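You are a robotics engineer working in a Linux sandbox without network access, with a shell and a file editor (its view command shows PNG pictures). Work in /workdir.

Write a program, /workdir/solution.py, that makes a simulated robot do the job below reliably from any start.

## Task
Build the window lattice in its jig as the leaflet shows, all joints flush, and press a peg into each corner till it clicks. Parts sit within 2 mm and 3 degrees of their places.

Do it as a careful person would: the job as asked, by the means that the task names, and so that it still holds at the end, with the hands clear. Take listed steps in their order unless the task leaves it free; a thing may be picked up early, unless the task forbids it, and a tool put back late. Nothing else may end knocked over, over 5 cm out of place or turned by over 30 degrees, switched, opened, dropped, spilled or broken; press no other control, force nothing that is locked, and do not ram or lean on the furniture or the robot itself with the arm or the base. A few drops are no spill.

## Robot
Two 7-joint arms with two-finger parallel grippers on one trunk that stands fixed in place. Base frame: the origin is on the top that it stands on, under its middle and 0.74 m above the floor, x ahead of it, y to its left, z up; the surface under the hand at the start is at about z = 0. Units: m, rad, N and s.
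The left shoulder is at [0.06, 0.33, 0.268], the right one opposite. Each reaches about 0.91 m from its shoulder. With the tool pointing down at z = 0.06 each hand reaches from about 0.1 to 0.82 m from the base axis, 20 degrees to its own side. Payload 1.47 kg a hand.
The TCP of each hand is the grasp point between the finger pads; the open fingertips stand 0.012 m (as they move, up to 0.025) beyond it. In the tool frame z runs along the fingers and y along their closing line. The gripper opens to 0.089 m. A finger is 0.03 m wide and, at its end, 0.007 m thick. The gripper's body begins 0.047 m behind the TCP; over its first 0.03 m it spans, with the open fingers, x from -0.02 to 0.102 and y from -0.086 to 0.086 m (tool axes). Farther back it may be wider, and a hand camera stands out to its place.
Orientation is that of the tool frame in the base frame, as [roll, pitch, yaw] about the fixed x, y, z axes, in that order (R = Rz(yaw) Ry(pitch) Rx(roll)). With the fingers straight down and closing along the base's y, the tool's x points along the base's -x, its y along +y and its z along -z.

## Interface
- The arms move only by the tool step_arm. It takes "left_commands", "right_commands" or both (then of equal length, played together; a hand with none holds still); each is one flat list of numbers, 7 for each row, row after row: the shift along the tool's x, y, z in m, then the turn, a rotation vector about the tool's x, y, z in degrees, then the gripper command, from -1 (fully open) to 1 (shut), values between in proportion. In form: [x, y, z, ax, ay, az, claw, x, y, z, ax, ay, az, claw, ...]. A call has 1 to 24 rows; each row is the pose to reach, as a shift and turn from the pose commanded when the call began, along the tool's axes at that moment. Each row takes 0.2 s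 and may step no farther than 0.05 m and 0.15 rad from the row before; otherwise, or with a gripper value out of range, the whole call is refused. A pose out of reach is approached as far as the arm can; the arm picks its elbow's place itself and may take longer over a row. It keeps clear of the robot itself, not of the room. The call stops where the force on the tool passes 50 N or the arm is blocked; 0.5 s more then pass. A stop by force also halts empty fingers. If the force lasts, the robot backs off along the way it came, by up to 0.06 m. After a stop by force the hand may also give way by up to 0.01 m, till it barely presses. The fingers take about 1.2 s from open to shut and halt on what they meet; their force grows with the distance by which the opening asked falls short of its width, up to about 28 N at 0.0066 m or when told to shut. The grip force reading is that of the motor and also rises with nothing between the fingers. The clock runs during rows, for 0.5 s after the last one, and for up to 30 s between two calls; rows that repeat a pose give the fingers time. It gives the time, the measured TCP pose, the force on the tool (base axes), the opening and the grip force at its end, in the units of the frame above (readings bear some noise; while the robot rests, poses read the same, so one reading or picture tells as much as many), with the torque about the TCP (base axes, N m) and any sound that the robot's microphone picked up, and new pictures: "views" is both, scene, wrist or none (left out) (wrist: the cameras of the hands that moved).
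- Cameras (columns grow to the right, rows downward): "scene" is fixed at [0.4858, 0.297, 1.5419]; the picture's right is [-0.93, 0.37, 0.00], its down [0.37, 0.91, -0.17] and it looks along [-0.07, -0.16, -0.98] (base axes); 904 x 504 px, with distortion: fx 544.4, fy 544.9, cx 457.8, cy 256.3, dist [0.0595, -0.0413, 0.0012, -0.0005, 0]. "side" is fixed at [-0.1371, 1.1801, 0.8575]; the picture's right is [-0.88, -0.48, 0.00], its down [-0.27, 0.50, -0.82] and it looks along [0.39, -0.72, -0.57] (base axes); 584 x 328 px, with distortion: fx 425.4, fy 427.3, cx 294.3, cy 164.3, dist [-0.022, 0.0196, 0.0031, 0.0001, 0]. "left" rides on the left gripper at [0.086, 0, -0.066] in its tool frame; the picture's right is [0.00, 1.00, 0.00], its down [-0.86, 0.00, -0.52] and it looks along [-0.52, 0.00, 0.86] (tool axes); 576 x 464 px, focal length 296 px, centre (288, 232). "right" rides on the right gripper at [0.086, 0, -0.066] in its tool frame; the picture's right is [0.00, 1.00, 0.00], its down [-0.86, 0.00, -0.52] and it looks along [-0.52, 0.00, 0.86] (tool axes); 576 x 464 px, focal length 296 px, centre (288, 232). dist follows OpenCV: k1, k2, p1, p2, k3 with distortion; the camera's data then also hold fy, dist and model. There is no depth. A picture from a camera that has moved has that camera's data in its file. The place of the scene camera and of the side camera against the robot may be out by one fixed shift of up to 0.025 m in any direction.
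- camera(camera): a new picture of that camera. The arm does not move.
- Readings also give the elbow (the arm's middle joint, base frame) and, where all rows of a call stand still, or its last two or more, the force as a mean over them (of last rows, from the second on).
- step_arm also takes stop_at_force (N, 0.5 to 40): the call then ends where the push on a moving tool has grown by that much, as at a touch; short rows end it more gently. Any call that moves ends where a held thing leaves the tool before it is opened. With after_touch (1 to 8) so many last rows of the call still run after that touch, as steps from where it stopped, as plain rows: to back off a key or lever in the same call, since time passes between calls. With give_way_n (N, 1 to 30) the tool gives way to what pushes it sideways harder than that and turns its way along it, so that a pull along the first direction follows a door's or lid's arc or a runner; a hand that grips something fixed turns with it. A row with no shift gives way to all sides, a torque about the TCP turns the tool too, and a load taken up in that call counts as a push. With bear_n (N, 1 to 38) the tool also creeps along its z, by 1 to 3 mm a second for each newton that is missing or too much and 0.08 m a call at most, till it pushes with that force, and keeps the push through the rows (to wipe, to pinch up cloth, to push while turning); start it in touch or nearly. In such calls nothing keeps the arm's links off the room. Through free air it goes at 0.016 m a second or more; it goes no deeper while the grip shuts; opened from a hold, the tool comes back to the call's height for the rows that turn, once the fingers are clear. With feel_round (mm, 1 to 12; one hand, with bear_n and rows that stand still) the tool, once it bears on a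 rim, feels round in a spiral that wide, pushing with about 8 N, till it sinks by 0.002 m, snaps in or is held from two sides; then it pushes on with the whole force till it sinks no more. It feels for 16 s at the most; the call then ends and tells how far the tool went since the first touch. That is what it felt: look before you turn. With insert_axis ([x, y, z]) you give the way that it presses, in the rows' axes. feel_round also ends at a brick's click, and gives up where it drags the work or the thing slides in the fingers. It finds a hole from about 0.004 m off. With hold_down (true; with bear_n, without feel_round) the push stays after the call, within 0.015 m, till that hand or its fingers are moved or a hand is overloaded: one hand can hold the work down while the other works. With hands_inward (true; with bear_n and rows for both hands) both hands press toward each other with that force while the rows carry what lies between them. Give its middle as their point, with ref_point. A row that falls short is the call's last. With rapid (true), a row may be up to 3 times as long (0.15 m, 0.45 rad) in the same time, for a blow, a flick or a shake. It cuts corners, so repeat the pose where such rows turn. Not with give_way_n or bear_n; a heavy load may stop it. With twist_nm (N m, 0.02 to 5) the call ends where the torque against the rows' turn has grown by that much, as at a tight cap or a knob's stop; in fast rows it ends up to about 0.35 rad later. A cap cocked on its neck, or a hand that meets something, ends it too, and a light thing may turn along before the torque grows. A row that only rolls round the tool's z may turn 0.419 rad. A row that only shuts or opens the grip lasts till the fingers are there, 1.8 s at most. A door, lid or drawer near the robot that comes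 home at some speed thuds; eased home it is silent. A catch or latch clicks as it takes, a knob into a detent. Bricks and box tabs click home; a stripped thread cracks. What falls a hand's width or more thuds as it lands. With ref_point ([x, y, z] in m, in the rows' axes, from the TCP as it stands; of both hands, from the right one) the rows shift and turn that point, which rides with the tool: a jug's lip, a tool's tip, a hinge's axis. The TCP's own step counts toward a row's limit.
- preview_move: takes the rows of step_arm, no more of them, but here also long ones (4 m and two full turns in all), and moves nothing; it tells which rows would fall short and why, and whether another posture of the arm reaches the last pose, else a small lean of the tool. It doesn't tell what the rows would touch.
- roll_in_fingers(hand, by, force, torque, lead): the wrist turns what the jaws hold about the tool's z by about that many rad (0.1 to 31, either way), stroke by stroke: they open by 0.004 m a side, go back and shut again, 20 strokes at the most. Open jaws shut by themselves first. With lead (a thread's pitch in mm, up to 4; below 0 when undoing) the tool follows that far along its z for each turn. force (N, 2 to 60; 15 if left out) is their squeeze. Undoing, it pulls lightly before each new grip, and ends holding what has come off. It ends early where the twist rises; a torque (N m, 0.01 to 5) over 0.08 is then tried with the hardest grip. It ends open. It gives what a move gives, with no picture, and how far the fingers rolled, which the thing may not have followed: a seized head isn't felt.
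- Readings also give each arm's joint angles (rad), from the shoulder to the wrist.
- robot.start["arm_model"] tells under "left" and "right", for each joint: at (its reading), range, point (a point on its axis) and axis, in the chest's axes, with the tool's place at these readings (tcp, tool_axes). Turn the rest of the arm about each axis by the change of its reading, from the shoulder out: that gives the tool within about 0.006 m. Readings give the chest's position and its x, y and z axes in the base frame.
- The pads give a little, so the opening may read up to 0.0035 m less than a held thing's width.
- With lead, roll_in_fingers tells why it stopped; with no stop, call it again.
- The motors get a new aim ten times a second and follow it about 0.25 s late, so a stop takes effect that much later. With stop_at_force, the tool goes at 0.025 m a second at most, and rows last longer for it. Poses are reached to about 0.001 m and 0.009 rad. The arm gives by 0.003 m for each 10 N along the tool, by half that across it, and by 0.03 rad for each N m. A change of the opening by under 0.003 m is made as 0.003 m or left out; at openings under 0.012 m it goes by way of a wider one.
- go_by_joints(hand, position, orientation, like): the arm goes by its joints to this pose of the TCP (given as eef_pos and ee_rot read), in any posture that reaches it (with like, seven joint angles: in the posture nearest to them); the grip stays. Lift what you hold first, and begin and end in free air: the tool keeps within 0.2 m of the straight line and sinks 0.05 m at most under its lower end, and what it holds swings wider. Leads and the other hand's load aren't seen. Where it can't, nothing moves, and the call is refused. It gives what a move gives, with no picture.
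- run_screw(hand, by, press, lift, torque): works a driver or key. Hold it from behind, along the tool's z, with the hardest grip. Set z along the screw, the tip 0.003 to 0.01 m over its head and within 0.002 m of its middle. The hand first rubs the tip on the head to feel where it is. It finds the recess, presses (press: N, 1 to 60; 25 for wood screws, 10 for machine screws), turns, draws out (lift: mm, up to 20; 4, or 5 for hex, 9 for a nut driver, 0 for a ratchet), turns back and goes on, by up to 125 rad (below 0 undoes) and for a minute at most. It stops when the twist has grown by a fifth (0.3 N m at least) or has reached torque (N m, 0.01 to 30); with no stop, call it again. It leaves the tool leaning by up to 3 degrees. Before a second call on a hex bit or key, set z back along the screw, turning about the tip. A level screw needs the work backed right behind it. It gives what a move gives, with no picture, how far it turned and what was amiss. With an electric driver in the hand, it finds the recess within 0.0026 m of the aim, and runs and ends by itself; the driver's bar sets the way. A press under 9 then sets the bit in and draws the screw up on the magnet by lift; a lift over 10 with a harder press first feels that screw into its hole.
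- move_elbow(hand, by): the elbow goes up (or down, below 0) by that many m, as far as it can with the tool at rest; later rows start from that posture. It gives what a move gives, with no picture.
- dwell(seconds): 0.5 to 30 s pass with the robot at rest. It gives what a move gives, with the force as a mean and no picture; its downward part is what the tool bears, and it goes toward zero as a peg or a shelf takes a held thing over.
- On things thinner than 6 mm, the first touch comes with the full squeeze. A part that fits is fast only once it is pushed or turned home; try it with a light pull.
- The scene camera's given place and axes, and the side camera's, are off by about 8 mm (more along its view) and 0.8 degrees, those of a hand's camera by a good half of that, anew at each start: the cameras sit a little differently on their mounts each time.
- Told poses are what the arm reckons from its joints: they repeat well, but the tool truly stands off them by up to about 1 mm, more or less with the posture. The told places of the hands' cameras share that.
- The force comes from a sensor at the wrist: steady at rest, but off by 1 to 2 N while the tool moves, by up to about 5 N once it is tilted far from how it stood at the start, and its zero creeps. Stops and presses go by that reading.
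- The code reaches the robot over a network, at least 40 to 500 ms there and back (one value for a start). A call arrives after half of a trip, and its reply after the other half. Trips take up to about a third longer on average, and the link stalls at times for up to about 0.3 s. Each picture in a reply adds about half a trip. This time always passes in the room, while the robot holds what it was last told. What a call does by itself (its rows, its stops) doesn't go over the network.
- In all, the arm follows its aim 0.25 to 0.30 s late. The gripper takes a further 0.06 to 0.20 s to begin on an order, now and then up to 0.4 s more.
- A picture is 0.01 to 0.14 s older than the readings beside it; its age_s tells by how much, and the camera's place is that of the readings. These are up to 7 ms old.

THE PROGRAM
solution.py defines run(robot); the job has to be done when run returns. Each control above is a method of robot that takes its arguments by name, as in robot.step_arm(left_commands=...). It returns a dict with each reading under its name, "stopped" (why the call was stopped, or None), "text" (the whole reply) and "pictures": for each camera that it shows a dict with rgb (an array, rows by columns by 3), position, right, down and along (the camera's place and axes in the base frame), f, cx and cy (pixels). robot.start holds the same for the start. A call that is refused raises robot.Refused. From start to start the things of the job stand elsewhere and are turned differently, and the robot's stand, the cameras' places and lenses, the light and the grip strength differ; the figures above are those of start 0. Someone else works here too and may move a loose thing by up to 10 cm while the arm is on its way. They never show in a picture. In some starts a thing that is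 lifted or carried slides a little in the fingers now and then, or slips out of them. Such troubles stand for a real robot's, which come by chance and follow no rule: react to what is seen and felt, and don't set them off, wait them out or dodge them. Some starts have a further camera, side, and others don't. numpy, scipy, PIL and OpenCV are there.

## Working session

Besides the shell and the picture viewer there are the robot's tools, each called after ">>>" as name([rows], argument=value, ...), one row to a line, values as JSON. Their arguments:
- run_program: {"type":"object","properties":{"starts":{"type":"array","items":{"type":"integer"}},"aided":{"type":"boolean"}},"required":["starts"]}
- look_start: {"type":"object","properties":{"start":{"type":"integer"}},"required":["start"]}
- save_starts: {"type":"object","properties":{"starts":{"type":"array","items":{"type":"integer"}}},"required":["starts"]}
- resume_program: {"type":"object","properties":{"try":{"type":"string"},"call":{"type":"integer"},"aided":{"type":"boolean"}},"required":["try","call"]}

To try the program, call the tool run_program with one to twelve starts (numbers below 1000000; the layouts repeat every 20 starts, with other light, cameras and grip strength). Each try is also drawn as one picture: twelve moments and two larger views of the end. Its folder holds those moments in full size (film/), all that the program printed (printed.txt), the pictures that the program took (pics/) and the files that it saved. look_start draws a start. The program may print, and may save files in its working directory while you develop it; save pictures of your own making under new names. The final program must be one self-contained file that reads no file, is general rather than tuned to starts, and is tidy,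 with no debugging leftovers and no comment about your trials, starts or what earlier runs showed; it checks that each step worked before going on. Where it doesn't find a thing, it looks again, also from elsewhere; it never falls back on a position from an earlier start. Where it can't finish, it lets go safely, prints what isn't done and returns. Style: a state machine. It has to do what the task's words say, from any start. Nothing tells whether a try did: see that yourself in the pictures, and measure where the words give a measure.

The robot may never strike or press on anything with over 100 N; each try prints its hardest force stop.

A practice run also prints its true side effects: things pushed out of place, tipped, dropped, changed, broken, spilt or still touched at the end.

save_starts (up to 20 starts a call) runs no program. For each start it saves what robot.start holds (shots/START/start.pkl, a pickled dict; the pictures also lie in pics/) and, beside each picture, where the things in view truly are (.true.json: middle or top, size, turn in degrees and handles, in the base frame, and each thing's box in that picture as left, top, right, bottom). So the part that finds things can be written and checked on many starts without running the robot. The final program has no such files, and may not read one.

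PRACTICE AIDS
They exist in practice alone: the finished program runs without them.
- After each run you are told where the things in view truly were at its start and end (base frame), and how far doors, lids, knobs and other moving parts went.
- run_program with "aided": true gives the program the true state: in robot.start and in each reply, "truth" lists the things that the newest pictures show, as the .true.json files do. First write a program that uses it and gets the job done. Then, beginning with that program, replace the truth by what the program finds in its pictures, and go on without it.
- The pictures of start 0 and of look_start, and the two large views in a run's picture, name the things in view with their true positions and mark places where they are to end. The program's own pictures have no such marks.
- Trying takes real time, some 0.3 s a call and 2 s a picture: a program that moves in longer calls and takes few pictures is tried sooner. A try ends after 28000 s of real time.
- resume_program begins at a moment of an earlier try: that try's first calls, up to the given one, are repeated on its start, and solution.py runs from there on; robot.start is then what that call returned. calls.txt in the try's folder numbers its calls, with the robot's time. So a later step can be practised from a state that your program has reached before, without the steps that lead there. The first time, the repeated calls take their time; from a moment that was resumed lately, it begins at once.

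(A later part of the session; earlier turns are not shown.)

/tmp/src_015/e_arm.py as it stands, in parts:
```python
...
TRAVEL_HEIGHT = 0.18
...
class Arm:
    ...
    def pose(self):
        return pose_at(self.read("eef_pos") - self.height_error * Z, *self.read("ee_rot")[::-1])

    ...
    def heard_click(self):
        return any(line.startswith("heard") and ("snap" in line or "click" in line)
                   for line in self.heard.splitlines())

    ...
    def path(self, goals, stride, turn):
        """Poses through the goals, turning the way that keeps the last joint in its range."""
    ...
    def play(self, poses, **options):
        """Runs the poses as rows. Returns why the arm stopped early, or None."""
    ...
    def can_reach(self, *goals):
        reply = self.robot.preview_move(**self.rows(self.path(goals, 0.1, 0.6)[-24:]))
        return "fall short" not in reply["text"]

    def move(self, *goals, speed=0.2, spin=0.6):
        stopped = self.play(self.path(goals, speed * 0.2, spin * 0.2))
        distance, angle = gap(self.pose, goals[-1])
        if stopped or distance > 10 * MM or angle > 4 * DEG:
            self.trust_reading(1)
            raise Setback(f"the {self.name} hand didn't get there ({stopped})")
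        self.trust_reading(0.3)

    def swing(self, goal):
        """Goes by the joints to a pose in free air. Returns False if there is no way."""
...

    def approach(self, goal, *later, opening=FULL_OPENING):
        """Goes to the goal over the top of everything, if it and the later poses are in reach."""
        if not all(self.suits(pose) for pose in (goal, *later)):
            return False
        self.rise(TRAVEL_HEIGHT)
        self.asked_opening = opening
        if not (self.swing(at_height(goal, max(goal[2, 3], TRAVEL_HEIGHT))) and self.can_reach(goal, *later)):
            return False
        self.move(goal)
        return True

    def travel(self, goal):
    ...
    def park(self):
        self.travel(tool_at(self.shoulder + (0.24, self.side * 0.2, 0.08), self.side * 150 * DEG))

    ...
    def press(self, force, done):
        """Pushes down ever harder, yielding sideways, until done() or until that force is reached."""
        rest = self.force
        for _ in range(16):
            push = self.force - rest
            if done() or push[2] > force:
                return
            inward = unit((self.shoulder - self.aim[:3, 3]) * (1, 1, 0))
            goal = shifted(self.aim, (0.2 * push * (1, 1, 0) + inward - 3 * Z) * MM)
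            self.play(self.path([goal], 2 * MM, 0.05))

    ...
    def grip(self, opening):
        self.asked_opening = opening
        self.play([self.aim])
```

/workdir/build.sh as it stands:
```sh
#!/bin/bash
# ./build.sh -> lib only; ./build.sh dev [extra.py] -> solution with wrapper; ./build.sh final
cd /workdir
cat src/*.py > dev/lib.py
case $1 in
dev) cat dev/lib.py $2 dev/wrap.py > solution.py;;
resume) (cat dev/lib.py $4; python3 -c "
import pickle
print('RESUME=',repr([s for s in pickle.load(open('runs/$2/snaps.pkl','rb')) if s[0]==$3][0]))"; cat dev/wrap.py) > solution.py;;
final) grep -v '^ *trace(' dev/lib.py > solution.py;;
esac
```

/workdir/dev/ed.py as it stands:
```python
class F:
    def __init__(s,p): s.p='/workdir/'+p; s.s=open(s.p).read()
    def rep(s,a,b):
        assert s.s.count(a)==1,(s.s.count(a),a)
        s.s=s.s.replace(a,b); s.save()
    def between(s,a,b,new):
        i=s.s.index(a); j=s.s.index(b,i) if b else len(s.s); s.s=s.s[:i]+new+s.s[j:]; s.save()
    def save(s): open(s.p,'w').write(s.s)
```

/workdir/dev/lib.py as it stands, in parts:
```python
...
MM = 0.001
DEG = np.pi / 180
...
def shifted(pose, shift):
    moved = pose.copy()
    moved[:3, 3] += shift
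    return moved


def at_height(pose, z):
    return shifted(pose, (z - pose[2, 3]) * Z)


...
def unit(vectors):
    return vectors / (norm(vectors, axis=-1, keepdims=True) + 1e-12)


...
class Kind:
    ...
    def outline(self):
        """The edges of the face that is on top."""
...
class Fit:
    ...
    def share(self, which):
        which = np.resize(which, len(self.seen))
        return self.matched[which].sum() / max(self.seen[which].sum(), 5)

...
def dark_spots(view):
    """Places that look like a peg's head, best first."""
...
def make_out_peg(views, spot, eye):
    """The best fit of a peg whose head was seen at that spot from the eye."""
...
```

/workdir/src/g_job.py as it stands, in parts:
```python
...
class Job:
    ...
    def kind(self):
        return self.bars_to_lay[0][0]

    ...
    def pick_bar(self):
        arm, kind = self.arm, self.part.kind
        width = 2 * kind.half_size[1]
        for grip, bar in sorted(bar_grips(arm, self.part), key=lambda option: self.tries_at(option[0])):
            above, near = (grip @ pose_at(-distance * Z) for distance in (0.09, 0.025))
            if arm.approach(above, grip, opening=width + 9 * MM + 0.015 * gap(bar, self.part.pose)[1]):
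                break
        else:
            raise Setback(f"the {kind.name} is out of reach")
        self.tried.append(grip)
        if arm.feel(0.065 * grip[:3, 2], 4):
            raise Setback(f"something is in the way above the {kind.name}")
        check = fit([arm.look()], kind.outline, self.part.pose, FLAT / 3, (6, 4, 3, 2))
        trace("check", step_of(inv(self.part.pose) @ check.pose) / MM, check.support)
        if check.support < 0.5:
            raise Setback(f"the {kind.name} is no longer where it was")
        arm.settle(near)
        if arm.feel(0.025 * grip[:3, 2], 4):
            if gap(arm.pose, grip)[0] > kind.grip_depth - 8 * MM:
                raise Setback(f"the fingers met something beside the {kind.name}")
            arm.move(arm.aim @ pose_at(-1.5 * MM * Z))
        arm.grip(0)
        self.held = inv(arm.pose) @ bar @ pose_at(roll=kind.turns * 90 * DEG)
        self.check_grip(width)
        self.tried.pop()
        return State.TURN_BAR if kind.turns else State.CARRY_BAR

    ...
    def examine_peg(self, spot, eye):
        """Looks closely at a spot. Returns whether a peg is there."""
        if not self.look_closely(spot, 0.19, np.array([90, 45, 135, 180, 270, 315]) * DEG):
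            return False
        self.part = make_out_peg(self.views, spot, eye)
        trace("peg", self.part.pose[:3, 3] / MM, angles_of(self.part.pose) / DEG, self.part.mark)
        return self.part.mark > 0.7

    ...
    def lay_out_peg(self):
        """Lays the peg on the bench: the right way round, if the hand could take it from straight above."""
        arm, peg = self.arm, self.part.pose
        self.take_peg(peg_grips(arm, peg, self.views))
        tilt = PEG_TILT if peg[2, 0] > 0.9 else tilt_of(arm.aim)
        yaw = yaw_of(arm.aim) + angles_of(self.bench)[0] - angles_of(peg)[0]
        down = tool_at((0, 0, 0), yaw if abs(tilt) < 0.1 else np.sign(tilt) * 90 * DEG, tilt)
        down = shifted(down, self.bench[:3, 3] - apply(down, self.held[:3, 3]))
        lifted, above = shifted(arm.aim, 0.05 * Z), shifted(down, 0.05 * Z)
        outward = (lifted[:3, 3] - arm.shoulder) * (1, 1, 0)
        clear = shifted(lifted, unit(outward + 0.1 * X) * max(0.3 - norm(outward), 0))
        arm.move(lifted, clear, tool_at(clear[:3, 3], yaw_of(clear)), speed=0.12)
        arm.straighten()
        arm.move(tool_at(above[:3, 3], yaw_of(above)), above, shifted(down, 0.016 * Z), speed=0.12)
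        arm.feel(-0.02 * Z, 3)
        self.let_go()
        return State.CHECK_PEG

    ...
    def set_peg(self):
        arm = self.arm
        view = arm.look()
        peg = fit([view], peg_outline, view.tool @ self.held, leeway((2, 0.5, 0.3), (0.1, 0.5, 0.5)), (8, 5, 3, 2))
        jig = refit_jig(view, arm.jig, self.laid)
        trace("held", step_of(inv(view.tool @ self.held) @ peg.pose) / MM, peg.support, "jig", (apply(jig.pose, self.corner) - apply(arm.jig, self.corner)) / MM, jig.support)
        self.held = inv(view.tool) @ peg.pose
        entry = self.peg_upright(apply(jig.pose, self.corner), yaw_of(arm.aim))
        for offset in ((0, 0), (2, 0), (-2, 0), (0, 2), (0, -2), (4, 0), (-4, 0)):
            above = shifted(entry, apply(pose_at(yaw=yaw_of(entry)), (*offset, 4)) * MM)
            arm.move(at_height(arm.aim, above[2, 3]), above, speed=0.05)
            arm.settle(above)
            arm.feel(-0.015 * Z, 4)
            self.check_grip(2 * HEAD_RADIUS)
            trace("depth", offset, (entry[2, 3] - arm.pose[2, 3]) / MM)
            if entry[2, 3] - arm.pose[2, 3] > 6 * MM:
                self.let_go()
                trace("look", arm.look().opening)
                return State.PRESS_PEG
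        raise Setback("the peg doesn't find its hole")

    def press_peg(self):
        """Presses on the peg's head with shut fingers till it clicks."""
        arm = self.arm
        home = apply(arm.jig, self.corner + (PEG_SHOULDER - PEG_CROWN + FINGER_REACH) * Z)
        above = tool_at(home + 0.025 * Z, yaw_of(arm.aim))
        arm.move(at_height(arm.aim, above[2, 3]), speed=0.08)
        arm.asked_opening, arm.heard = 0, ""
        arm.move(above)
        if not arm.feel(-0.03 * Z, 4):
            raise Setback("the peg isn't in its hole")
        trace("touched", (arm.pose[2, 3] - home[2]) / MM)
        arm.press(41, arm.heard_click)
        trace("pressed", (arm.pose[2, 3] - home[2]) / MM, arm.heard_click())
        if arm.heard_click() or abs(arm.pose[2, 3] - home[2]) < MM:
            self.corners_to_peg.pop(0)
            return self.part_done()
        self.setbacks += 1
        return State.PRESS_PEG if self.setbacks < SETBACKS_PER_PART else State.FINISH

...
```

```bash
cd /workdir && python3 - <<'E'
import sys; sys.path.insert(0,'dev')
from ed import F
g=F('src/g_job.py'); a=F('src/e_arm.py')
g.rep("""        if check.support < 0.5:
""","""        if check.share(abs(kind.outline[:, 1, 0]) > 0.9) < 0.75:
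""")
g.rep("""        self.part = make_out_peg(self.views, spot, eye)
""","""        view = self.views[-1]
        leads = [(spot, eye)] + [(s, view.eye) for s in dark_spots(view) if norm((s - spot)[:2]) < 0.03]
        self.part = max((make_out_peg(self.views, *lead) for lead in leads[:3]), key=lambda peg: peg.mark)
""")
g.rep("if entry[2, 3] - arm.pose[2, 3] > 6 * MM:","if entry[2, 3] - arm.pose[2, 3] > 5 * MM:")
g.rep("""        arm.press(41, arm.heard_click)
""","""        arm.press(41, arm.heard_click)
        arm.press(3 * arm.heard_click(), lambda: False)
""") if 0 else None
g.rep("""        lifted, above = shifted(arm.aim, 0.05 * Z), shifted(down, 0.05 * Z)
        outward = (lifted[:3, 3] - arm.shoulder) * (1, 1, 0)
        clear = shifted(lifted, unit(outward + 0.1 * X) * max(0.3 - norm(outward), 0))
""","""        lifted, above = shifted(arm.aim, 0.045 * Z), shifted(down, 0.05 * Z)
        clear = arm.off_foot(lifted, 0.3)
""")
a.rep("""        self.asked_opening = opening
        if not (self.swing(at_height(goal, max(goal[2, 3], TRAVEL_HEIGHT))) and self.can_reach(goal, *later)):
            return False
        self.move(goal)
        return True
""","""        outside = self.off_foot(goal, 0.16 * (goal[2, 3] < TRAVEL_HEIGHT))
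        if not self.swing(at_height(outside, max(goal[2, 3], TRAVEL_HEIGHT))):
            return False
        if opening != self.asked_opening:
            self.grip(opening)
        if not self.can_reach(outside, goal, *later):
            return False
        self.move(outside, goal)
        return True
""")
a.rep('''    def approach(self''','''    def off_foot(self, pose, distance):
        """The pose, shifted outward if it is nearer than that to the arm's own foot."""
        outward = (pose[:3, 3] - self.shoulder) * (1, 1, 0)
        return shifted(pose, unit(outward + 0.1 * X) * max(distance - norm(outward), 0))

    def approach(self''')
a.rep("""(0.24, self.side * 0.2, 0.08), self.side * 150 * DEG""","""(0.12, self.side * 0.29, 0.08), self.side * 200 * DEG""")
E
grep -h -B8 "pressed .* True" runs/015_start{1,3,4}/trace.txt | sed "s/\] \[[^]]*\] w /] w /; s/ q \[[^]]*\]//" | grep -v "move<\|STATE" | cut -c1-170 | head -70
```

```text
557 feel<press_peg l 861.1 [435.2, -190.2, 78.0] [45.0, -0.3, 0.3] F [0.7, -0.2, -0.1] w 0.0 22.8 {'stop_at_force': 4} stopped in row 8 (left hand): force
  .. touched 6.13
558 press<press_peg l 862.1 [435.1, -189.9, 77.2] [45.0, -0.3, 0.1] F [0.9, -0.2, 2.6] w 0.0 22.3  
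559 press<press_peg l 863.1 [435.0, -189.7, 77.0] [45.0, -0.2, -0.1] F [0.7, 0.1, 6.0] w 0.0 22.3  
560 press<press_peg l 864.1 [434.7, -189.3, 76.2] [45.0, -0.2, -0.2] F [0.4, 0.0, 8.5] w 0.0 21.5  
561 press<press_peg l 865.1 [434.6, -189.2, 74.2] [45.0, -0.1, -0.3] F [0.2, 0.1, 10.1] w 0.0 21.8  
562 press<press_peg l 866.1 [434.0, -188.5, 71.8] [45.0, -0.1, -0.5] F [1.2, -1.3, 9.8] w 0.0 21.5  heard: snap
  .. pressed -0.07 True
--
621 feel<press_peg l 955.1 [210.9, -190.9, 78.0] [134.9, -0.2, 0.2] F [0.8, 0.0, -0.2] w 0.0 22.6 {'stop_at_force': 4} stopped in row 7 (left hand): force
  .. touched 6.17
622 press<press_peg l 956.2 [211.0, -189.8, 77.2] [134.9, -0.1, 0.3] F [0.1, -0.3, 2.2] w 0.0 22.1  
623 press<press_peg l 957.2 [211.0, -190.1, 77.1] [134.9, 0.1, 0.3] F [0.3, 1.1, 6.7] w 0.0 22.1  
624 press<press_peg l 958.2 [210.6, -188.8, 75.2] [134.9, 0.2, 0.3] F [0.2, 0.9, 9.4] w 0.0 21.5  
625 press<press_peg l 959.2 [210.6, -188.3, 72.7] [134.9, 0.3, 0.4] F [0.6, -0.2, 9.6] w 0.0 22.2  heard: snap
  .. pressed 0.87 True
--
700 feel<press_peg l 1082.3 [435.1, 29.3, 77.9] [90.1, 0.1, 0.2] F [0.6, -0.1, -0.4] w 0.0 22.9 {'stop_at_force': 4} stopped in row 8 (left hand): force
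  .. touched 6.05
701 press<press_peg l 1083.4 [434.9, 30.3, 76.7] [90.2, 0.1, 0.1] F [1.4, 0.0, 2.0] w 0.0 22.1  
702 press<press_peg l 1084.4 [434.5, 30.2, 76.5] [90.2, 0.1, -0.1] F [1.6, 0.6, 7.3] w 0.0 21.9  
703 press<press_peg l 1085.4 [434.5, 30.9, 74.4] [90.2, 0.1, -0.1] F [0.7, 1.4, 9.5] w 0.0 21.9  
704 press<press_peg l 1086.4 [434.1, 31.5, 71.3] [90.2, 0.2, -0.2] F [1.4, 0.7, 10.4] w 0.0 21.8  heard: snap
  .. pressed -0.55 True
--
755 feel<press_peg l 1158.5 [211.7, 30.3, 81.3] [90.2, -0.0, 0.1] F [0.8, 0.1, 0.1] w 0.0 22.8 {'stop_at_force': 4} stopped in row 6 (left hand): force
  .. touched 9.48
756 press<press_peg l 1159.5 [211.4, 30.4, 80.3] [90.2, -0.0, 0.0] F [0.9, 0.6, 4.0] w 0.0 22.4  
757 press<press_peg l 1160.5 [211.1, 30.6, 78.3] [90.2, 0.1, -0.1] F [1.1, 0.7, 5.0] w 0.0 22.2  
758 press<press_peg l 1161.5 [211.4, 30.9, 77.2] [90.2, 0.3, -0.2] F [1.4, 0.5, 8.9] w 0.0 22.1  
759 press<press_peg l 1162.6 [212.3, 30.8, 76.0] [90.1, 0.4, -0.2] F [0.3, 0.7, 13.9] w 0.0 22.2  
760 press<press_peg l 1163.6 [211.5, 31.6, 73.1] [90.1, 0.5, -0.3] F [0.7, -0.3, 12.9] w 0.0 21.9  
761 press<press_peg l 1164.6 [211.3, 31.5, 71.3] [90.1, 0.6, -0.4] F [0.6, -0.6, 15.4] w 0.0 22.0  heard: snap
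  .. pressed -0.52 True
--
499 press<press_peg l 805.0 [484.5, -139.6, 81.2] [45.1, -0.2, 0.2] F [0.5, 0.1, -0.2] w 0.0 22.7  
500 press<press_peg l 806.1 [483.9, -139.3, 80.3] [45.1, -0.2, -0.0] F [0.7, 0.1, 2.4] w 0.0 23.1  
501 press<press_peg l 807.2 [483.9, -139.5, 78.7] [45.1, -0.2, -0.1] F [0.7, 0.2, 4.3] w 0.0 21.7  
502 press<press_peg l 808.3 [483.7, -139.0, 77.7] [45.1, -0.2, -0.4] F [1.1, -0.4, 6.9] w 0.0 21.8  
503 press<press_peg l 809.4 [483.3, -138.6, 77.1] [45.1, -0.2, -0.5] F [0.9, -0.6, 9.2] w 0.0 22.2  
504 press<press_peg l 810.5 [483.4, -138.8, 76.4] [45.1, -0.2, -0.6] F [0.4, 0.4, 12.6] w 0.0 21.8  
505 press<press_peg l 811.6 [483.3, -138.9, 75.4] [45.1, -0.2, -0.8] F [1.4, -0.4, 14.5] w 0.0 21.7  
506 press<press_peg l 812.6 [483.3, -138.5, 71.8] [45.1, -0.1, -0.8] F [1.8, -1.3, 13.1] w 0.0 22.1  heard: snap
  .. pressed 0.22 True
--
  .. touched 10.68
556 press<press_peg l 891.5 [261.4, -140.2, 81.3] [90.1, 0.3, -0.1] F [0.3, 0.3, 3.6] w 0.0 21.7  
557 press<press_peg l 892.5 [260.6, -138.7, 79.5] [90.1, 0.3, -0.1] F [0.3, 0.2, 4.6] w 0.0 21.9  
558 press<press_peg l 893.6 [260.2, -138.7, 78.0] [90.1, 0.4, -0.2] F [0.6, 0.1, 6.9] w 0.0 21.6  
559 press<press_peg l 894.7 [260.2, -139.0, 77.0] [90.1, 0.5, -0.3] F [0.3, 1.2, 11.3] w 0.0 22.0  
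560 press<press_peg l 895.8 [260.1, -138.7, 76.5] [90.1, 0.8, -0.4] F [0.1, 0.3, 14.2] w 0.0 21.8  
561 press<press_peg l 896.8 [260.1, -138.7, 75.8] [90.1, 0.9, -0.5] F [-0.2, 0.4, 17.7] w 0.0 21.8  
562 press<press_peg l 898.0 [259.9, -137.9, 71.3] [90.1, 1.0, -0.6] F [1.4, -1.2, 15.1] w 0.0 21.7  heard: snap
  .. pressed -0.22 True
--
643 press<press_peg l 1024.2 [485.1, 79.3, 84.8] [89.9, 0.1, -0.3] F [0.4, -0.2, 4.5] w 0.0 21.9  
644 press<press_peg l 1025.3 [484.9, 79.5, 83.8] [89.9, 0.2, -0.4] F [0.3, 0.5, 7.0] w 0.0 22.2  
645 press<press_peg l 1026.4 [483.8, 80.7, 79.3] [89.9, 0.2, -0.3] F [0.7, 0.1, 4.4] w 0.0 21.4  
646 press<press_peg l 1027.5 [483.3, 80.7, 78.1] [89.9, 0.2, -0.4] F [0.5, 0.1, 6.7] w 0.0 22.1  
647 press<press_peg l 1028.6 [483.0, 80.9, 77.1] [89.9, 0.3, -0.6] F [0.3, -0.1, 11.1] w 0.0 22.3  
648 press<press_peg l 1029.7 [483.1, 80.7, 76.5] [89.9, 0.3, -0.8] F [0.3, 0.6, 14.3] w 0.0 22.1  
649 press<press_peg l 1030.8 [482.9, 80.7, 75.6] [89.9, 0.4, -0.9] F [-0.8, 0.4, 18.9] w 0.0 21.5  
650 press<press_peg l 1031.8 [482.5, 81.2, 71.2] [89.9, 0.5, -1.0] F [2.2, -0.9, 15.4] w 0.0 22.0  heard: snap
  .. pressed -0.34 True
--
723 feel<press_peg l 1155.5 [261.8, 79.9, 78.1] [90.1, -0.1, 0.0] F [0.7, -0.2, 0.1] w 0.0 22.8 {'stop_at_force': 4} stopped in row 7 (left hand): force
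  .. touched 6.62
724 press<press_peg l 1156.6 [261.6, 80.2, 76.4] [90.1, -0.0, -0.1] F [1.4, -0.1, 2.9] w 0.0 22.7  
725 press<press_peg l 1157.7 [261.8, 79.9, 76.3] [90.1, 0.1, -0.2] F [0.4, 0.7, 8.7] w 0.0 21.6  
726 press<press_peg l 1158.8 [260.9, 81.0, 74.0] [90.0, 0.1, -0.2] F [-0.2, 0.7, 10.0] w 0.0 21.7  
```

```bash
cd /workdir && python3 - <<'E'
import sys; sys.path.insert(0,'dev')
from ed import F
g=F('src/g_job.py'); a=F('src/e_arm.py')
g.rep("""            self.corners_to_peg.pop(0)
""","""            arm.play([shifted(arm.aim, -2.5 * MM * Z)])
            self.corners_to_peg.pop(0)
""")
a.rep("for _ in range(16):","for _ in range(20):")
E
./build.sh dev
```

```text
(no output)
```

>>> run_program(starts=[60,62,69,71,72,73,74,76,77,78,79], aided=true)

```text
start 60: the program ran to its end; ended at 1215 s after 714 calls; force stops 0; side effects: none; picture: runs/018_start60/film.png
truly, at the start (base frame, m): lattice stile middle [0.195, 0.164, 0.011], turned -179.0 degrees; lower lattice bar middle [0.348, 0.256, 0.011], turned 178.0 degrees; lower lattice bar middle [0.401, 0.301, 0.011], turned -3.0 degrees; lower lattice bar middle [0.346, 0.351, 0.011], turned -4.0 degrees; lattice stile middle [0.378, 0.212, 0.011], turned -1.0 degrees; lattice rail middle [0.337, -0.229, 0.011], turned -2.0 degrees; cross lattice bar middle [0.367, -0.334, 0.011], turned 0.0 degrees; cross lattice bar middle [0.374, -0.366, 0.011], turned 0.0 degrees; cross lattice bar middle [0.384, -0.416, 0.011], turned -4.0 degrees; cross lattice bar middle [0.477, -0.48, 0.011], turned 178.0 degrees; lattice rail middle [0.353, -0.28, 0.011], turned -3.0 degrees; corner peg middle [0.498, 0.523, 0.008], turned -51.0 degrees; corner peg middle [0.202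, 0.49, 0.008], turned 28.0 degrees; corner peg middle [0.546, 0.437, 0.008], turned 32.0 degrees; corner peg middle [0.278, 0.476, 0.008], turned 70.0 degrees; peg stand middle [0.373, 0.402, 0.011], turned -90.0 degrees
truly, at the end (base frame, m): lattice stile middle [0.373, -0.14, 0.023], turned 180.0 degrees; lower lattice bar middle [0.373, -0.084, 0.023], turned -180.0 degrees; lower lattice bar middle [0.373, -0.03, 0.023], turned 0.0 degrees; lower lattice bar middle [0.373, 0.024, 0.023], turned 0.0 degrees; lattice stile middle [0.373, 0.08, 0.023], turned 0.0 degrees; lattice rail middle [0.485, -0.03, 0.023], turned 90.0 degrees; cross lattice bar middle [0.439, -0.03, 0.023], turned 90.0 degrees; cross lattice bar middle [0.307, -0.03, 0.023], turned 90.0 degrees; cross lattice bar middle [0.395, -0.03, 0.023], turned 90.0 degrees; cross lattice bar middle [0.351, -0.03, 0.023], turned -90.0 degrees; lattice rail middle [0.261, -0.03, 0.023], turned 90.0 degrees; corner peg middle [0.485, 0.08, 0.031], turned -99.0 degrees; corner peg middle [0.261, 0.08, 0.031], turned -84.0 degrees; corner peg middle [0.485, -0.14, 0.031], turned -131.0 degrees; corner peg middle [0.261, -0.14, 0.031], turned -87.0 degrees; slat blank middle [0.286, -0.542, 0.066], turned -90.0 degrees
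PICK_BAR: the lower bar is no longer where it was
The lattice is built and pegged.

start 62: the program ran to its end; ended at 674 s after 491 calls; force stops 0; side effects: none; picture: runs/018_start62/film.png
truly, at the start (base frame, m): lattice stile middle [0.283, 0.153, 0.011], turned -179.0 degrees; lower lattice bar middle [0.324, 0.27, 0.011], turned 0.0 degrees; lower lattice bar middle [0.392, 0.315, 0.011], turned -2.0 degrees; lower lattice bar middle [0.335, 0.36, 0.011], turned 2.0 degrees; lattice stile middle [0.328, 0.212, 0.011], turned 3.0 degrees; lattice rail middle [0.304, -0.209, 0.011], turned -8.0 degrees; cross lattice bar middle [0.375, -0.322, 0.011], turned -2.0 degrees; cross lattice bar middle [0.385, -0.374, 0.011], turned -1.0 degrees; cross lattice bar middle [0.385, -0.415, 0.011], turned -1.0 degrees; cross lattice bar middle [0.291, -0.478, 0.011], turned -6.0 degrees; lattice rail middle [0.506, -0.279, 0.011], turned -177.0 degrees; corner peg middle [0.162, 0.333, 0.008], turned 126.0 degrees; corner peg middle [0.509, 0.41, 0.008], turned 112.0 degrees; corner peg middle [0.604, 0.384, 0.008], turned 104.0 degrees; corner peg middle [0.27, 0.493, 0.008], turned 61.0 degrees; leaflet middle [0.647, -0.021, 0.133], turned -89.0 degrees
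truly, at the end (base frame, m): lattice stile middle [0.373, -0.14, 0.023], turned 180.0 degrees; lower lattice bar middle [0.373, -0.084, 0.023], turned 0.0 degrees; lower lattice bar middle [0.373, -0.03, 0.023], turned 0.0 degrees; lower lattice bar middle [0.373, 0.024, 0.023], turned 0.0 degrees; lattice stile middle [0.373, 0.08, 0.023], turned 0.0 degrees; lattice rail middle [0.486, -0.03, 0.023], turned 90.0 degrees; cross lattice bar middle [0.375, -0.322, 0.011], turned -2.0 degrees; cross lattice bar middle [0.385, -0.374, 0.011], turned -1.0 degrees; cross lattice bar middle [0.385, -0.415, 0.011], turned -1.0 degrees; cross lattice bar middle [0.291, -0.478, 0.011], turned -6.0 degrees; lattice rail middle [0.594, -0.264, 0.011], turned -177.0 degrees; corner peg middle [0.162, 0.333, 0.008], turned 126.0 degrees; corner peg middle [0.509, 0.41, 0.008], turned 112.0 degrees; corner peg middle [0.604, 0.384, 0.008], turned 104.0 degrees; corner peg middle [0.27, 0.493, 0.008], turned 61.0 degrees; slat blank middle [0.286, -0.542, 0.066], turned -90.0 degrees
PICK_BAR: the rail is no longer where it was
PICK_BAR: the rail is out of reach
FIND_BAR: no rail was found
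PICK_BAR: the rail is out of reach
FIND_BAR: no rail was found
PICK_BAR: the rail is out of reach
FIND_BAR: no rail was found
PICK_BAR: the rail is out of reach
Not done: the rail at -112 mm, the cross bar at +66 mm, the cross bar at -66 mm, the cross bar at +22 mm, the cross bar at -22 mm, the peg at (+112, -110) mm, the peg at (-112, -110) mm, the peg at (+112, +110) mm, the peg at (-112, +110) mm

start 69: the program ran to its end; ended at 1125 s after 775 calls; force stops 0; side effects: none; picture: runs/018_start69/film.png
truly, at the start (base frame, m): lattice stile middle [0.152, 0.189, 0.011], turned 2.0 degrees; lower lattice bar middle [0.322, 0.313, 0.011], turned 0.0 degrees; lower lattice bar middle [0.326, 0.357, 0.011], turned 5.0 degrees; lower lattice bar middle [0.285, 0.409, 0.011], turned 2.0 degrees; lattice stile middle [0.327, 0.265, 0.011], turned -2.0 degrees; lattice rail middle [0.206, -0.168, 0.011], turned -6.0 degrees; cross lattice bar middle [0.328, -0.281, 0.011], turned -1.0 degrees; cross lattice bar middle [0.304, -0.322, 0.011], turned 2.0 degrees; cross lattice bar middle [0.293, -0.366, 0.011], turned -3.0 degrees; cross lattice bar middle [0.32, -0.423, 0.011], turned -6.0 degrees; lattice rail middle [0.317, -0.231, 0.011], turned -1.0 degrees; corner peg middle [0.506, 0.462, 0.008], turned 21.0 degrees; corner peg middle [0.201, 0.46, 0.008], turned -167.0 degrees; corner peg middle [0.2, 0.534, 0.008], turned -105.0 degrees; corner peg middle [0.346, 0.529, 0.008], turned 53.0 degrees; fluted dowel middle [0.18, 0.688, 0.022], turned -90.0 degrees
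truly, at the end (base frame, m): lattice stile middle [0.323, -0.09, 0.023], turned 0.0 degrees; lower lattice bar middle [0.323, -0.034, 0.023], turned 0.0 degrees; lower lattice bar middle [0.323, 0.02, 0.023], turned 0.0 degrees; lower lattice bar middle [0.323, 0.074, 0.023], turned 0.0 degrees; lattice stile middle [0.323, 0.13, 0.023], turned 0.0 degrees; lattice rail middle [0.435, 0.02, 0.023], turned 90.0 degrees; cross lattice bar middle [0.389, 0.02, 0.023], turned 90.0 degrees; cross lattice bar middle [0.257, 0.02, 0.023], turned 90.0 degrees; cross lattice bar middle [0.345, 0.02, 0.023], turned 90.0 degrees; cross lattice bar middle [0.301, 0.02, 0.023], turned 90.0 degrees; lattice rail middle [0.211, 0.02, 0.023], turned 90.0 degrees; corner peg middle [0.435, -0.09, 0.031], turned -101.0 degrees; corner peg middle [0.435, 0.13, 0.031], turned -78.0 degrees; corner peg middle [0.211, 0.13, 0.031], turned -89.0 degrees; corner peg middle [0.211, -0.09, 0.031], turned -172.0 degrees; clamping wedge middle [0.236, -0.548, 0.046], turned -90.0 degrees
CARRY_BAR: the left hand didn't get there (stopped in row 10 (left hand): the held thing left the tool; the commanded pose is now the measured one)
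CARRY_BAR: the left hand didn't get there (stopped in row 7 (left hand): the held thing left the tool; the commanded pose is now the measured one)
LAY_OUT_PEG: the left hand fell short
The lattice is built and pegged.

start 71: the program ran to its end; ended at 1344 s after 762 calls; force stops 0; side effects: none; picture: runs/018_start71/film.png
truly, at the start (base frame, m): lattice stile middle [0.205, 0.098, 0.011], turned -4.0 degrees; lower lattice bar middle [0.293, 0.24, 0.011], turned -173.0 degrees; lower lattice bar middle [0.441, 0.395, 0.011], turned -1.0 degrees; lower lattice bar middle [0.35, 0.296, 0.011], turned 3.0 degrees; lattice stile middle [0.384, 0.173, 0.011], turned -3.0 degrees; lattice rail middle [0.341, -0.277, 0.011], turned 2.0 degrees; cross lattice bar middle [0.288, -0.37, 0.011], turned 1.0 degrees; cross lattice bar middle [0.362, -0.422, 0.011], turned 2.0 degrees; cross lattice bar middle [0.289, -0.479, 0.011], turned 0.0 degrees; cross lattice bar middle [0.224, -0.516, 0.011], turned -2.0 degrees; lattice rail middle [0.313, -0.327, 0.011], turned -3.0 degrees; corner peg middle [0.53, 0.254, 0.008], turned 76.0 degrees; corner peg middle [0.421, 0.466, 0.008], turned 23.0 degrees; corner peg middle [0.452, 0.342, 0.008], turned 12.0 degrees; corner peg middle [0.231, 0.447, 0.008], turned -37.0 degrees; leaflet middle [0.598, -0.074, 0.133], turned -89.0 degrees
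truly, at the end (base frame, m): lattice stile middle [0.323, -0.19, 0.023], turned 0.0 degrees; lower lattice bar middle [0.323, -0.134, 0.023], turned -180.0 degrees; lower lattice bar middle [0.323, -0.026, 0.023], turned 0.0 degrees; lower lattice bar middle [0.323, -0.08, 0.023], turned 0.0 degrees; lattice stile middle [0.323, 0.03, 0.023], turned 0.0 degrees; lattice rail middle [0.435, -0.08, 0.023], turned 90.0 degrees; cross lattice bar middle [0.389, -0.08, 0.023], turned 90.0 degrees; cross lattice bar middle [0.257, -0.08, 0.023], turned 90.0 degrees; cross lattice bar middle [0.345, -0.08, 0.023], turned 90.0 degrees; cross lattice bar middle [0.301, -0.08, 0.023], turned 90.0 degrees; lattice rail middle [0.211, -0.08, 0.023], turned 90.0 degrees; corner peg middle [0.435, -0.19, 0.031], turned 56.0 degrees; corner peg middle [0.435, 0.03, 0.031], turned -101.0 degrees; corner peg middle [0.211, -0.19, 0.031], turned -47.0 degrees; corner peg middle [0.211, 0.03, 0.031], turned -89.0 degrees; slat blank middle [0.236, -0.592, 0.066], turned -90.0 degrees
CARRY_PEG: the left hand didn't get there (stopped in row 19 (left hand): the held thing left the tool; the commanded pose is now the measured one)
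The lattice is built and pegged.

start 72: the program ran to its end; ended at 1342 s after 812 calls; force stops 0; side effects: none; picture: runs/018_start72/film.png
truly, at the start (base frame, m): lattice stile middle [0.333, 0.259, 0.011], turned 5.0 degrees; lower lattice bar middle [0.329, 0.36, 0.011], turned -7.0 degrees; lower lattice bar middle [0.262, 0.424, 0.011], turned 4.0 degrees; lower lattice bar middle [0.55, 0.57, 0.011], turned -177.0 degrees; lattice stile middle [0.369, 0.31, 0.011], turned 0.0 degrees; lattice rail middle [0.354, -0.12, 0.011], turned -1.0 degrees; cross lattice bar middle [0.52, -0.227, 0.011], turned 180.0 degrees; cross lattice bar middle [0.416, -0.264, 0.011], turned -4.0 degrees; cross lattice bar middle [0.379, -0.302, 0.011], turned 0.0 degrees; cross lattice bar middle [0.363, -0.379, 0.011], turned 0.0 degrees; lattice rail middle [0.381, -0.169, 0.011], turned 3.0 degrees; corner peg middle [0.21, 0.503, 0.008], turned 47.0 degrees; corner peg middle [0.542, 0.456, 0.008], turned -81.0 degrees; corner peg middle [0.343, 0.592, 0.008], turned -2.0 degrees; corner peg middle [0.228, 0.565, 0.008], turned -42.0 degrees; leaflet middle [0.642, 0.086, 0.133], turned -88.0 degrees
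truly, at the end (base frame, m): lattice stile middle [0.373, -0.04, 0.023], turned 0.0 degrees; lower lattice bar middle [0.373, 0.016, 0.023], turned 0.0 degrees; lower lattice bar middle [0.373, 0.07, 0.023], turned 0.0 degrees; lower lattice bar middle [0.373, 0.124, 0.023], turned -180.0 degrees; lattice stile middle [0.373, 0.18, 0.023], turned 0.0 degrees; lattice rail middle [0.485, 0.07, 0.023], turned 90.0 degrees; cross lattice bar middle [0.439, 0.07, 0.023], turned -90.0 degrees; cross lattice bar middle [0.307, 0.07, 0.023], turned 90.0 degrees; cross lattice bar middle [0.395, 0.07, 0.023], turned 90.0 degrees; cross lattice bar middle [0.351, 0.07, 0.023], turned 90.0 degrees; lattice rail middle [0.261, 0.07, 0.023], turned 90.0 degrees; corner peg middle [0.485, -0.04, 0.031], turned -96.0 degrees; corner peg middle [0.261, -0.04, 0.031], turned -91.0 degrees; corner peg middle [0.485, 0.18, 0.031], turned -78.0 degrees; corner peg middle [0.261, 0.18, 0.031], turned -96.0 degrees; clamping wedge middle [0.286, -0.498, 0.046], turned -90.0 degrees
PICK_BAR: the rail is no longer where it was
CARRY_BAR: the right hand didn't get there (stopped in row 5 (right hand): the held thing left the tool; the commanded pose is now the measured one)
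PRESS_BAR: the rail isn't flush
TURN_BAR: the other hand can't take the rail
The lattice is built and pegged.

start 73: the program ran to its end; ended at 1264 s after 695 calls; force stops 0; side effects: none; picture: runs/018_start73/film.png
truly, at the start (base frame, m): lattice stile middle [0.277, 0.164, 0.011], turned -1.0 degrees; lower lattice bar middle [0.405, 0.258, 0.011], turned -179.0 degrees; lower lattice bar middle [0.414, 0.305, 0.011], turned -4.0 degrees; lower lattice bar middle [0.3, 0.355, 0.011], turned 2.0 degrees; lattice stile middle [0.366, 0.208, 0.011], turned 0.0 degrees; lattice rail middle [0.389, -0.203, 0.011], turned -2.0 degrees; cross lattice bar middle [0.368, -0.323, 0.011], turned -1.0 degrees; cross lattice bar middle [0.442, -0.373, 0.011], turned -2.0 degrees; cross lattice bar middle [0.377, -0.407, 0.011], turned 0.0 degrees; cross lattice bar middle [0.493, -0.464, 0.011], turned -177.0 degrees; lattice rail middle [0.365, -0.265, 0.011], turned 7.0 degrees; corner peg middle [0.386, 0.449, 0.008], turned 57.0 degrees; corner peg middle [0.272, 0.489, 0.008], turned 11.0 degrees; corner peg middle [0.317, 0.509, 0.008], turned 127.0 degrees; corner peg middle [0.244, 0.437, 0.008], turned 88.0 degrees; leaflet middle [0.644, -0.023, 0.133], turned -91.0 degrees
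truly, at the end (base frame, m): lattice stile middle [0.373, -0.14, 0.023], turned 0.0 degrees; lower lattice bar middle [0.373, -0.084, 0.023], turned -180.0 degrees; lower lattice bar middle [0.373, -0.03, 0.023], turned 0.0 degrees; lower lattice bar middle [0.373, 0.024, 0.023], turned 0.0 degrees; lattice stile middle [0.373, 0.08, 0.023], turned 0.0 degrees; lattice rail middle [0.485, -0.03, 0.023], turned 90.0 degrees; cross lattice bar middle [0.439, -0.03, 0.023], turned 90.0 degrees; cross lattice bar middle [0.307, -0.03, 0.023], turned 90.0 degrees; cross lattice bar middle [0.395, -0.03, 0.023], turned 90.0 degrees; cross lattice bar middle [0.351, -0.03, 0.023], turned -90.0 degrees; lattice rail middle [0.261, -0.03, 0.023], turned 90.0 degrees; corner peg middle [0.485, -0.14, 0.031], turned -135.0 degrees; corner peg middle [0.261, 0.08, 0.031], turned -93.0 degrees; corner peg middle [0.485, 0.08, 0.031], turned -44.0 degrees; corner peg middle [0.261, -0.14, 0.031], turned -101.0 degrees; slat blank middle [0.286, -0.542, 0.066], turned -90.0 degrees
The lattice is built and pegged.

start 74: the program ran to its end; ended at 1002 s after 685 calls; force stops 0; side effects: none; picture: runs/018_start74/film.png
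truly, at the start (base frame, m): lattice stile middle [0.351, 0.261, 0.011], turned -1.0 degrees; lower lattice bar middle [0.426, 0.36, 0.011], turned -3.0 degrees; lower lattice bar middle [0.25, 0.426, 0.011], turned 0.0 degrees; lower lattice bar middle [0.303, 0.607, 0.011], turned -179.0 degrees; lattice stile middle [0.384, 0.315, 0.011], turned -2.0 degrees; lattice rail middle [0.382, -0.107, 0.011], turned 3.0 degrees; cross lattice bar middle [0.39, -0.22, 0.011], turned 2.0 degrees; cross lattice bar middle [0.373, -0.26, 0.011], turned 1.0 degrees; cross lattice bar middle [0.399, -0.307, 0.011], turned -2.0 degrees; cross lattice bar middle [0.355, -0.351, 0.011], turned -3.0 degrees; lattice rail middle [0.375, -0.169, 0.011], turned 0.0 degrees; corner peg middle [0.508, 0.42, 0.008], turned 82.0 degrees; corner peg middle [0.492, 0.485, 0.008], turned -68.0 degrees; corner peg middle [0.295, 0.484, 0.008], turned -178.0 degrees; corner peg middle [0.334, 0.221, 0.008], turned 113.0 degrees; leaflet middle [0.64, 0.054, 0.133], turned -90.0 degrees
truly, at the end (base frame, m): lattice stile middle [0.373, -0.04, 0.023], turned 0.0 degrees; lower lattice bar middle [0.373, 0.016, 0.023], turned 0.0 degrees; lower lattice bar middle [0.373, 0.07, 0.023], turned 0.0 degrees; lower lattice bar middle [0.373, 0.124, 0.023], turned -180.0 degrees; lattice stile middle [0.373, 0.18, 0.023], turned 0.0 degrees; lattice rail middle [0.486, 0.07, 0.023], turned 90.0 degrees; cross lattice bar middle [0.439, 0.07, 0.023], turned 90.0 degrees; cross lattice bar middle [0.307, 0.07, 0.023], turned 90.0 degrees; cross lattice bar middle [0.395, 0.071, 0.023], turned 90.0 degrees; cross lattice bar middle [0.39, 0.009, 0.04], turned 0.0 degrees; lattice rail middle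 [0.261, 0.07, 0.023], turned 90.0 degrees; corner peg middle [0.508, 0.42, 0.008], turned 82.0 degrees; corner peg middle [0.492, 0.485, 0.008], turned -68.0 degrees; corner peg middle [0.295, 0.484, 0.008], turned -178.0 degrees; corner peg middle [0.334, 0.221, 0.008], turned 113.0 degrees; clamping wedge middle [0.286, -0.498, 0.046], turned -90.0 degrees
CARRY_BAR: the right hand didn't get there (stopped in row 11 (right hand): the held thing left the tool; the commanded pose is now the measured one)
PICK_BAR: the cross bar is no longer where it was
TURN_BAR: the other hand can't take the cross bar
TURN_BAR: the other hand can't take the cross bar
TURN_BAR: the other hand can't take the cross bar
TURN_BAR: the other hand can't take the cross bar
TURN_BAR: the other hand can't take the cross bar
TURN_BAR: the other hand can't take the cross bar
Not done: the cross bar at -22 mm, the peg at (+112, -110) mm, the peg at (-112, -110) mm, the peg at (+112, +110) mm, the peg at (-112, +110) mm

start 76: the program ran to its end; ended at 1341 s after 824 calls; force stops 0; side effects: none; picture: runs/018_start76/film.png
truly, at the start (base frame, m): lattice stile middle [0.327, 0.106, 0.011], turned 0.0 degrees; lower lattice bar middle [0.351, 0.219, 0.011], turned -1.0 degrees; lower lattice bar middle [0.319, 0.253, 0.011], turned 0.0 degrees; lower lattice bar middle [0.312, 0.418, 0.011], turned 6.0 degrees; lattice stile middle [0.319, 0.164, 0.011], turned -5.0 degrees; lattice rail middle [0.279, -0.276, 0.011], turned -1.0 degrees; cross lattice bar middle [0.327, -0.373, 0.011], turned 0.0 degrees; cross lattice bar middle [0.373, -0.413, 0.011], turned 1.0 degrees; cross lattice bar middle [0.378, -0.455, 0.011], turned 0.0 degrees; cross lattice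 bar middle [0.329, -0.494, 0.011], turned -178.0 degrees; lattice rail middle [0.319, -0.331, 0.011], turned -2.0 degrees; corner peg middle [0.148, 0.213, 0.008], turned -171.0 degrees; corner peg middle [0.53, 0.302, 0.008], turned -73.0 degrees; corner peg middle [0.08, 0.227, 0.008], turned 40.0 degrees; corner peg middle [0.213, 0.318, 0.008], turned -100.0 degrees; leaflet middle [0.596, -0.07, 0.133], turned -91.0 degrees
truly, at the end (base frame, m): lattice stile middle [0.323, -0.19, 0.023], turned 0.0 degrees; lower lattice bar middle [0.323, -0.134, 0.023], turned 0.0 degrees; lower lattice bar middle [0.323, -0.08, 0.023], turned 0.0 degrees; lower lattice bar middle [0.323, -0.026, 0.023], turned 0.0 degrees; lattice stile middle [0.323, 0.03, 0.023], turned 0.0 degrees; lattice rail middle [0.435, -0.08, 0.023], turned 90.0 degrees; cross lattice bar middle [0.389, -0.08, 0.023], turned 90.0 degrees; cross lattice bar middle [0.257, -0.08, 0.023], turned 90.0 degrees; cross lattice bar middle [0.345, -0.08, 0.023], turned 90.0 degrees; cross lattice bar middle [0.301, -0.08, 0.023], turned -90.0 degrees; lattice rail middle [0.211, -0.08, 0.023], turned 90.0 degrees; corner peg middle [0.211, -0.19, 0.031], turned -42.0 degrees; corner peg middle [0.435, -0.19, 0.031], turned 123.0 degrees; corner peg middle [0.211, 0.03, 0.031], turned -92.0 degrees; corner peg middle [0.435, 0.03, 0.031], turned -101.0 degrees; slat blank middle [0.236, -0.592, 0.066], turned -90.0 degrees
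CARRY_BAR: the right hand didn't get there (stopped in row 9 (right hand): the held thing left the tool; the commanded pose is now the measured one)
CARRY_PEG: the left hand didn't get there (stopped in row 3 (left hand): the held thing left the tool; the commanded pose is now the measured one)
The lattice is built and pegged.

start 77: the program ran to its end; ended at 1255 s after 775 calls; force stops 0; side effects: none; picture: runs/018_start77/film.png
truly, at the start (base frame, m): lattice stile middle [0.292, 0.201, 0.011], turned 1.0 degrees; lower lattice bar middle [0.302, 0.312, 0.011], turned 4.0 degrees; lower lattice bar middle [0.42, 0.358, 0.011], turned 1.0 degrees; lower lattice bar middle [0.328, 0.402, 0.011], turned -3.0 degrees; lattice stile middle [0.289, 0.256, 0.011], turned -2.0 degrees; lattice rail middle [0.326, -0.176, 0.011], turned -1.0 degrees; cross lattice bar middle [0.327, -0.278, 0.011], turned -2.0 degrees; cross lattice bar middle [0.311, -0.326, 0.011], turned -1.0 degrees; cross lattice bar middle [0.305, -0.368, 0.011], turned -1.0 degrees; cross lattice bar middle [0.393, -0.416, 0.011], turned -1.0 degrees; lattice rail middle [0.297, -0.233, 0.011], turned 1.0 degrees; corner peg middle [0.175, 0.463, 0.008], turned 80.0 degrees; corner peg middle [0.359, 0.508, 0.008], turned -133.0 degrees; corner peg middle [0.304, 0.523, 0.008], turned 8.0 degrees; corner peg middle [0.496, 0.484, 0.008], turned -31.0 degrees; leaflet middle [0.592, -0.01, 0.133], turned -90.0 degrees
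truly, at the end (base frame, m): lattice stile middle [0.323, -0.09, 0.023], turned 0.0 degrees; lower lattice bar middle [0.323, -0.034, 0.023], turned 0.0 degrees; lower lattice bar middle [0.323, 0.02, 0.023], turned 0.0 degrees; lower lattice bar middle [0.323, 0.074, 0.023], turned 0.0 degrees; lattice stile middle [0.323, 0.13, 0.023], turned 0.0 degrees; lattice rail middle [0.435, 0.02, 0.023], turned 90.0 degrees; cross lattice bar middle [0.389, 0.02, 0.023], turned 90.0 degrees; cross lattice bar middle [0.257, 0.02, 0.023], turned 90.0 degrees; cross lattice bar middle [0.345, 0.02, 0.023], turned 90.0 degrees; cross lattice bar middle [0.301, 0.02, 0.023], turned 90.0 degrees; lattice rail middle [0.211, 0.02, 0.023], turned 90.0 degrees; corner peg middle [0.211, 0.13, 0.031], turned -64.0 degrees; corner peg middle [0.211, -0.09, 0.031], turned 154.0 degrees; corner peg middle [0.435, 0.13, 0.031], turned -96.0 degrees; corner peg middle [0.435, -0.09, 0.031], turned -91.0 degrees; clamping wedge middle [0.236, -0.548, 0.046], turned -90.0 degrees
PICK_BAR: the stile is no longer where it was
PICK_BAR: the fingers met something beside the stile
PICK_BAR: the fingers met something beside the stile
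PICK_BAR: the fingers met something beside the stile
The lattice is built and pegged.

start 78: the program ran to its end; ended at 1369 s after 792 calls; force stops 1, the hardest at 50 N; side effects: none; picture: runs/018_start78/film.png
truly, at the start (base frame, m): lattice stile middle [0.36, 0.161, 0.011], turned 0.0 degrees; lower lattice bar middle [0.413, 0.25, 0.011], turned 2.0 degrees; lower lattice bar middle [0.403, 0.306, 0.011], turned -4.0 degrees; lower lattice bar middle [0.377, 0.347, 0.011], turned 0.0 degrees; lattice stile middle [0.369, 0.204, 0.011], turned 1.0 degrees; lattice rail middle [0.383, -0.21, 0.011], turned 4.0 degrees; cross lattice bar middle [0.394, -0.327, 0.011], turned 2.0 degrees; cross lattice bar middle [0.293, -0.374, 0.011], turned 0.0 degrees; cross lattice bar middle [0.428, -0.445, 0.011], turned -9.0 degrees; cross lattice bar middle [0.31, -0.495, 0.011], turned 180.0 degrees; lattice rail middle [0.378, -0.278, 0.011], turned 0.0 degrees; corner peg middle [0.288, 0.139, 0.008], turned -104.0 degrees; corner peg middle [0.463, 0.466, 0.008], turned -103.0 degrees; corner peg middle [0.247, 0.403, 0.008], turned -44.0 degrees; corner peg middle [0.369, 0.459, 0.008], turned -123.0 degrees; leaflet middle [0.64, -0.008, 0.133], turned -91.0 degrees
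truly, at the end (base frame, m): lattice stile middle [0.373, -0.14, 0.023], turned 0.0 degrees; lower lattice bar middle [0.373, -0.084, 0.023], turned 0.0 degrees; lower lattice bar middle [0.373, -0.03, 0.023], turned 0.0 degrees; lower lattice bar middle [0.373, 0.024, 0.023], turned 0.0 degrees; lattice stile middle [0.373, 0.08, 0.023], turned 0.0 degrees; lattice rail middle [0.485, -0.03, 0.023], turned 90.0 degrees; cross lattice bar middle [0.439, -0.03, 0.023], turned 90.0 degrees; cross lattice bar middle [0.307, -0.03, 0.023], turned 90.0 degrees; cross lattice bar middle [0.395, -0.03, 0.023], turned 90.0 degrees; cross lattice bar middle [0.351, -0.03, 0.023], turned -90.0 degrees; lattice rail middle [0.261, -0.03, 0.023], turned 90.0 degrees; corner peg middle [0.261, 0.08, 0.031], turned 63.0 degrees; corner peg middle [0.261, -0.14, 0.031], turned -101.0 degrees; corner peg middle [0.485, 0.08, 0.031], turned -83.0 degrees; corner peg middle [0.485, -0.14, 0.031], turned -128.0 degrees; slat blank middle [0.285, -0.545, 0.066], turned -90.0 degrees
LAY_OUT_PEG: the fingers met something beside the peg
LAY_OUT_PEG: the fingers met something beside the peg
LAY_OUT_PEG: the fingers met something beside the peg
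LAY_OUT_PEG: the fingers met something beside the peg
LAY_OUT_PEG: the fingers met something beside the peg
The lattice is built and pegged.

start 79: the program ran to its end; ended at 1133 s after 725 calls; force stops 0; side effects: none; picture: runs/018_start79/film.png
truly, at the start (base frame, m): lattice stile middle [0.229, 0.16, 0.011], turned 5.0 degrees; lower lattice bar middle [0.406, 0.257, 0.011], turned -4.0 degrees; lower lattice bar middle [0.406, 0.3, 0.011], turned 0.0 degrees; lower lattice bar middle [0.477, 0.345, 0.011], turned -7.0 degrees; lattice stile middle [0.369, 0.21, 0.011], turned 0.0 degrees; lattice rail middle [0.358, -0.215, 0.011], turned -1.0 degrees; cross lattice bar middle [0.352, -0.314, 0.011], turned 0.0 degrees; cross lattice bar middle [0.297, -0.357, 0.011], turned -178.0 degrees; cross lattice bar middle [0.429, -0.411, 0.011], turned 2.0 degrees; cross lattice bar middle [0.392, -0.462, 0.011], turned 6.0 degrees; lattice rail middle [0.328, -0.271, 0.011], turned -4.0 degrees; corner peg middle [0.297, 0.508, 0.008], turned -115.0 degrees; corner peg middle [0.485, 0.473, 0.008], turned 144.0 degrees; corner peg middle [0.539, 0.447, 0.008], turned 53.0 degrees; corner peg middle [0.284, 0.45, 0.008], turned 155.0 degrees; peg stand middle [0.373, 0.402, 0.011], turned -90.0 degrees
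truly, at the end (base frame, m): lattice stile middle [0.373, -0.14, 0.023], turned 0.0 degrees; lower lattice bar middle [0.373, -0.084, 0.023], turned 0.0 degrees; lower lattice bar middle [0.373, -0.03, 0.023], turned 0.0 degrees; lower lattice bar middle [0.373, 0.024, 0.023], turned 0.0 degrees; lattice stile middle [0.373, 0.08, 0.023], turned 0.0 degrees; lattice rail middle [0.485, -0.03, 0.023], turned 90.0 degrees; cross lattice bar middle [0.439, -0.03, 0.023], turned 90.0 degrees; cross lattice bar middle [0.307, -0.03, 0.023], turned -90.0 degrees; cross lattice bar middle [0.395, -0.03, 0.023], turned 90.0 degrees; cross lattice bar middle [0.351, -0.03, 0.023], turned 90.0 degrees; lattice rail middle [0.261, -0.03, 0.023], turned 90.0 degrees; corner peg middle [0.261, -0.14, 0.031], turned -93.0 degrees; corner peg middle [0.261, 0.08, 0.031], turned -91.0 degrees; corner peg middle [0.485, 0.08, 0.031], turned -92.0 degrees; corner peg middle [0.485, -0.14, 0.031], turned -133.0 degrees; slat blank middle [0.286, -0.542, 0.066], turned -90.0 degrees
PICK_BAR: the lower bar is no longer where it was
The lattice is built and pegged.
```

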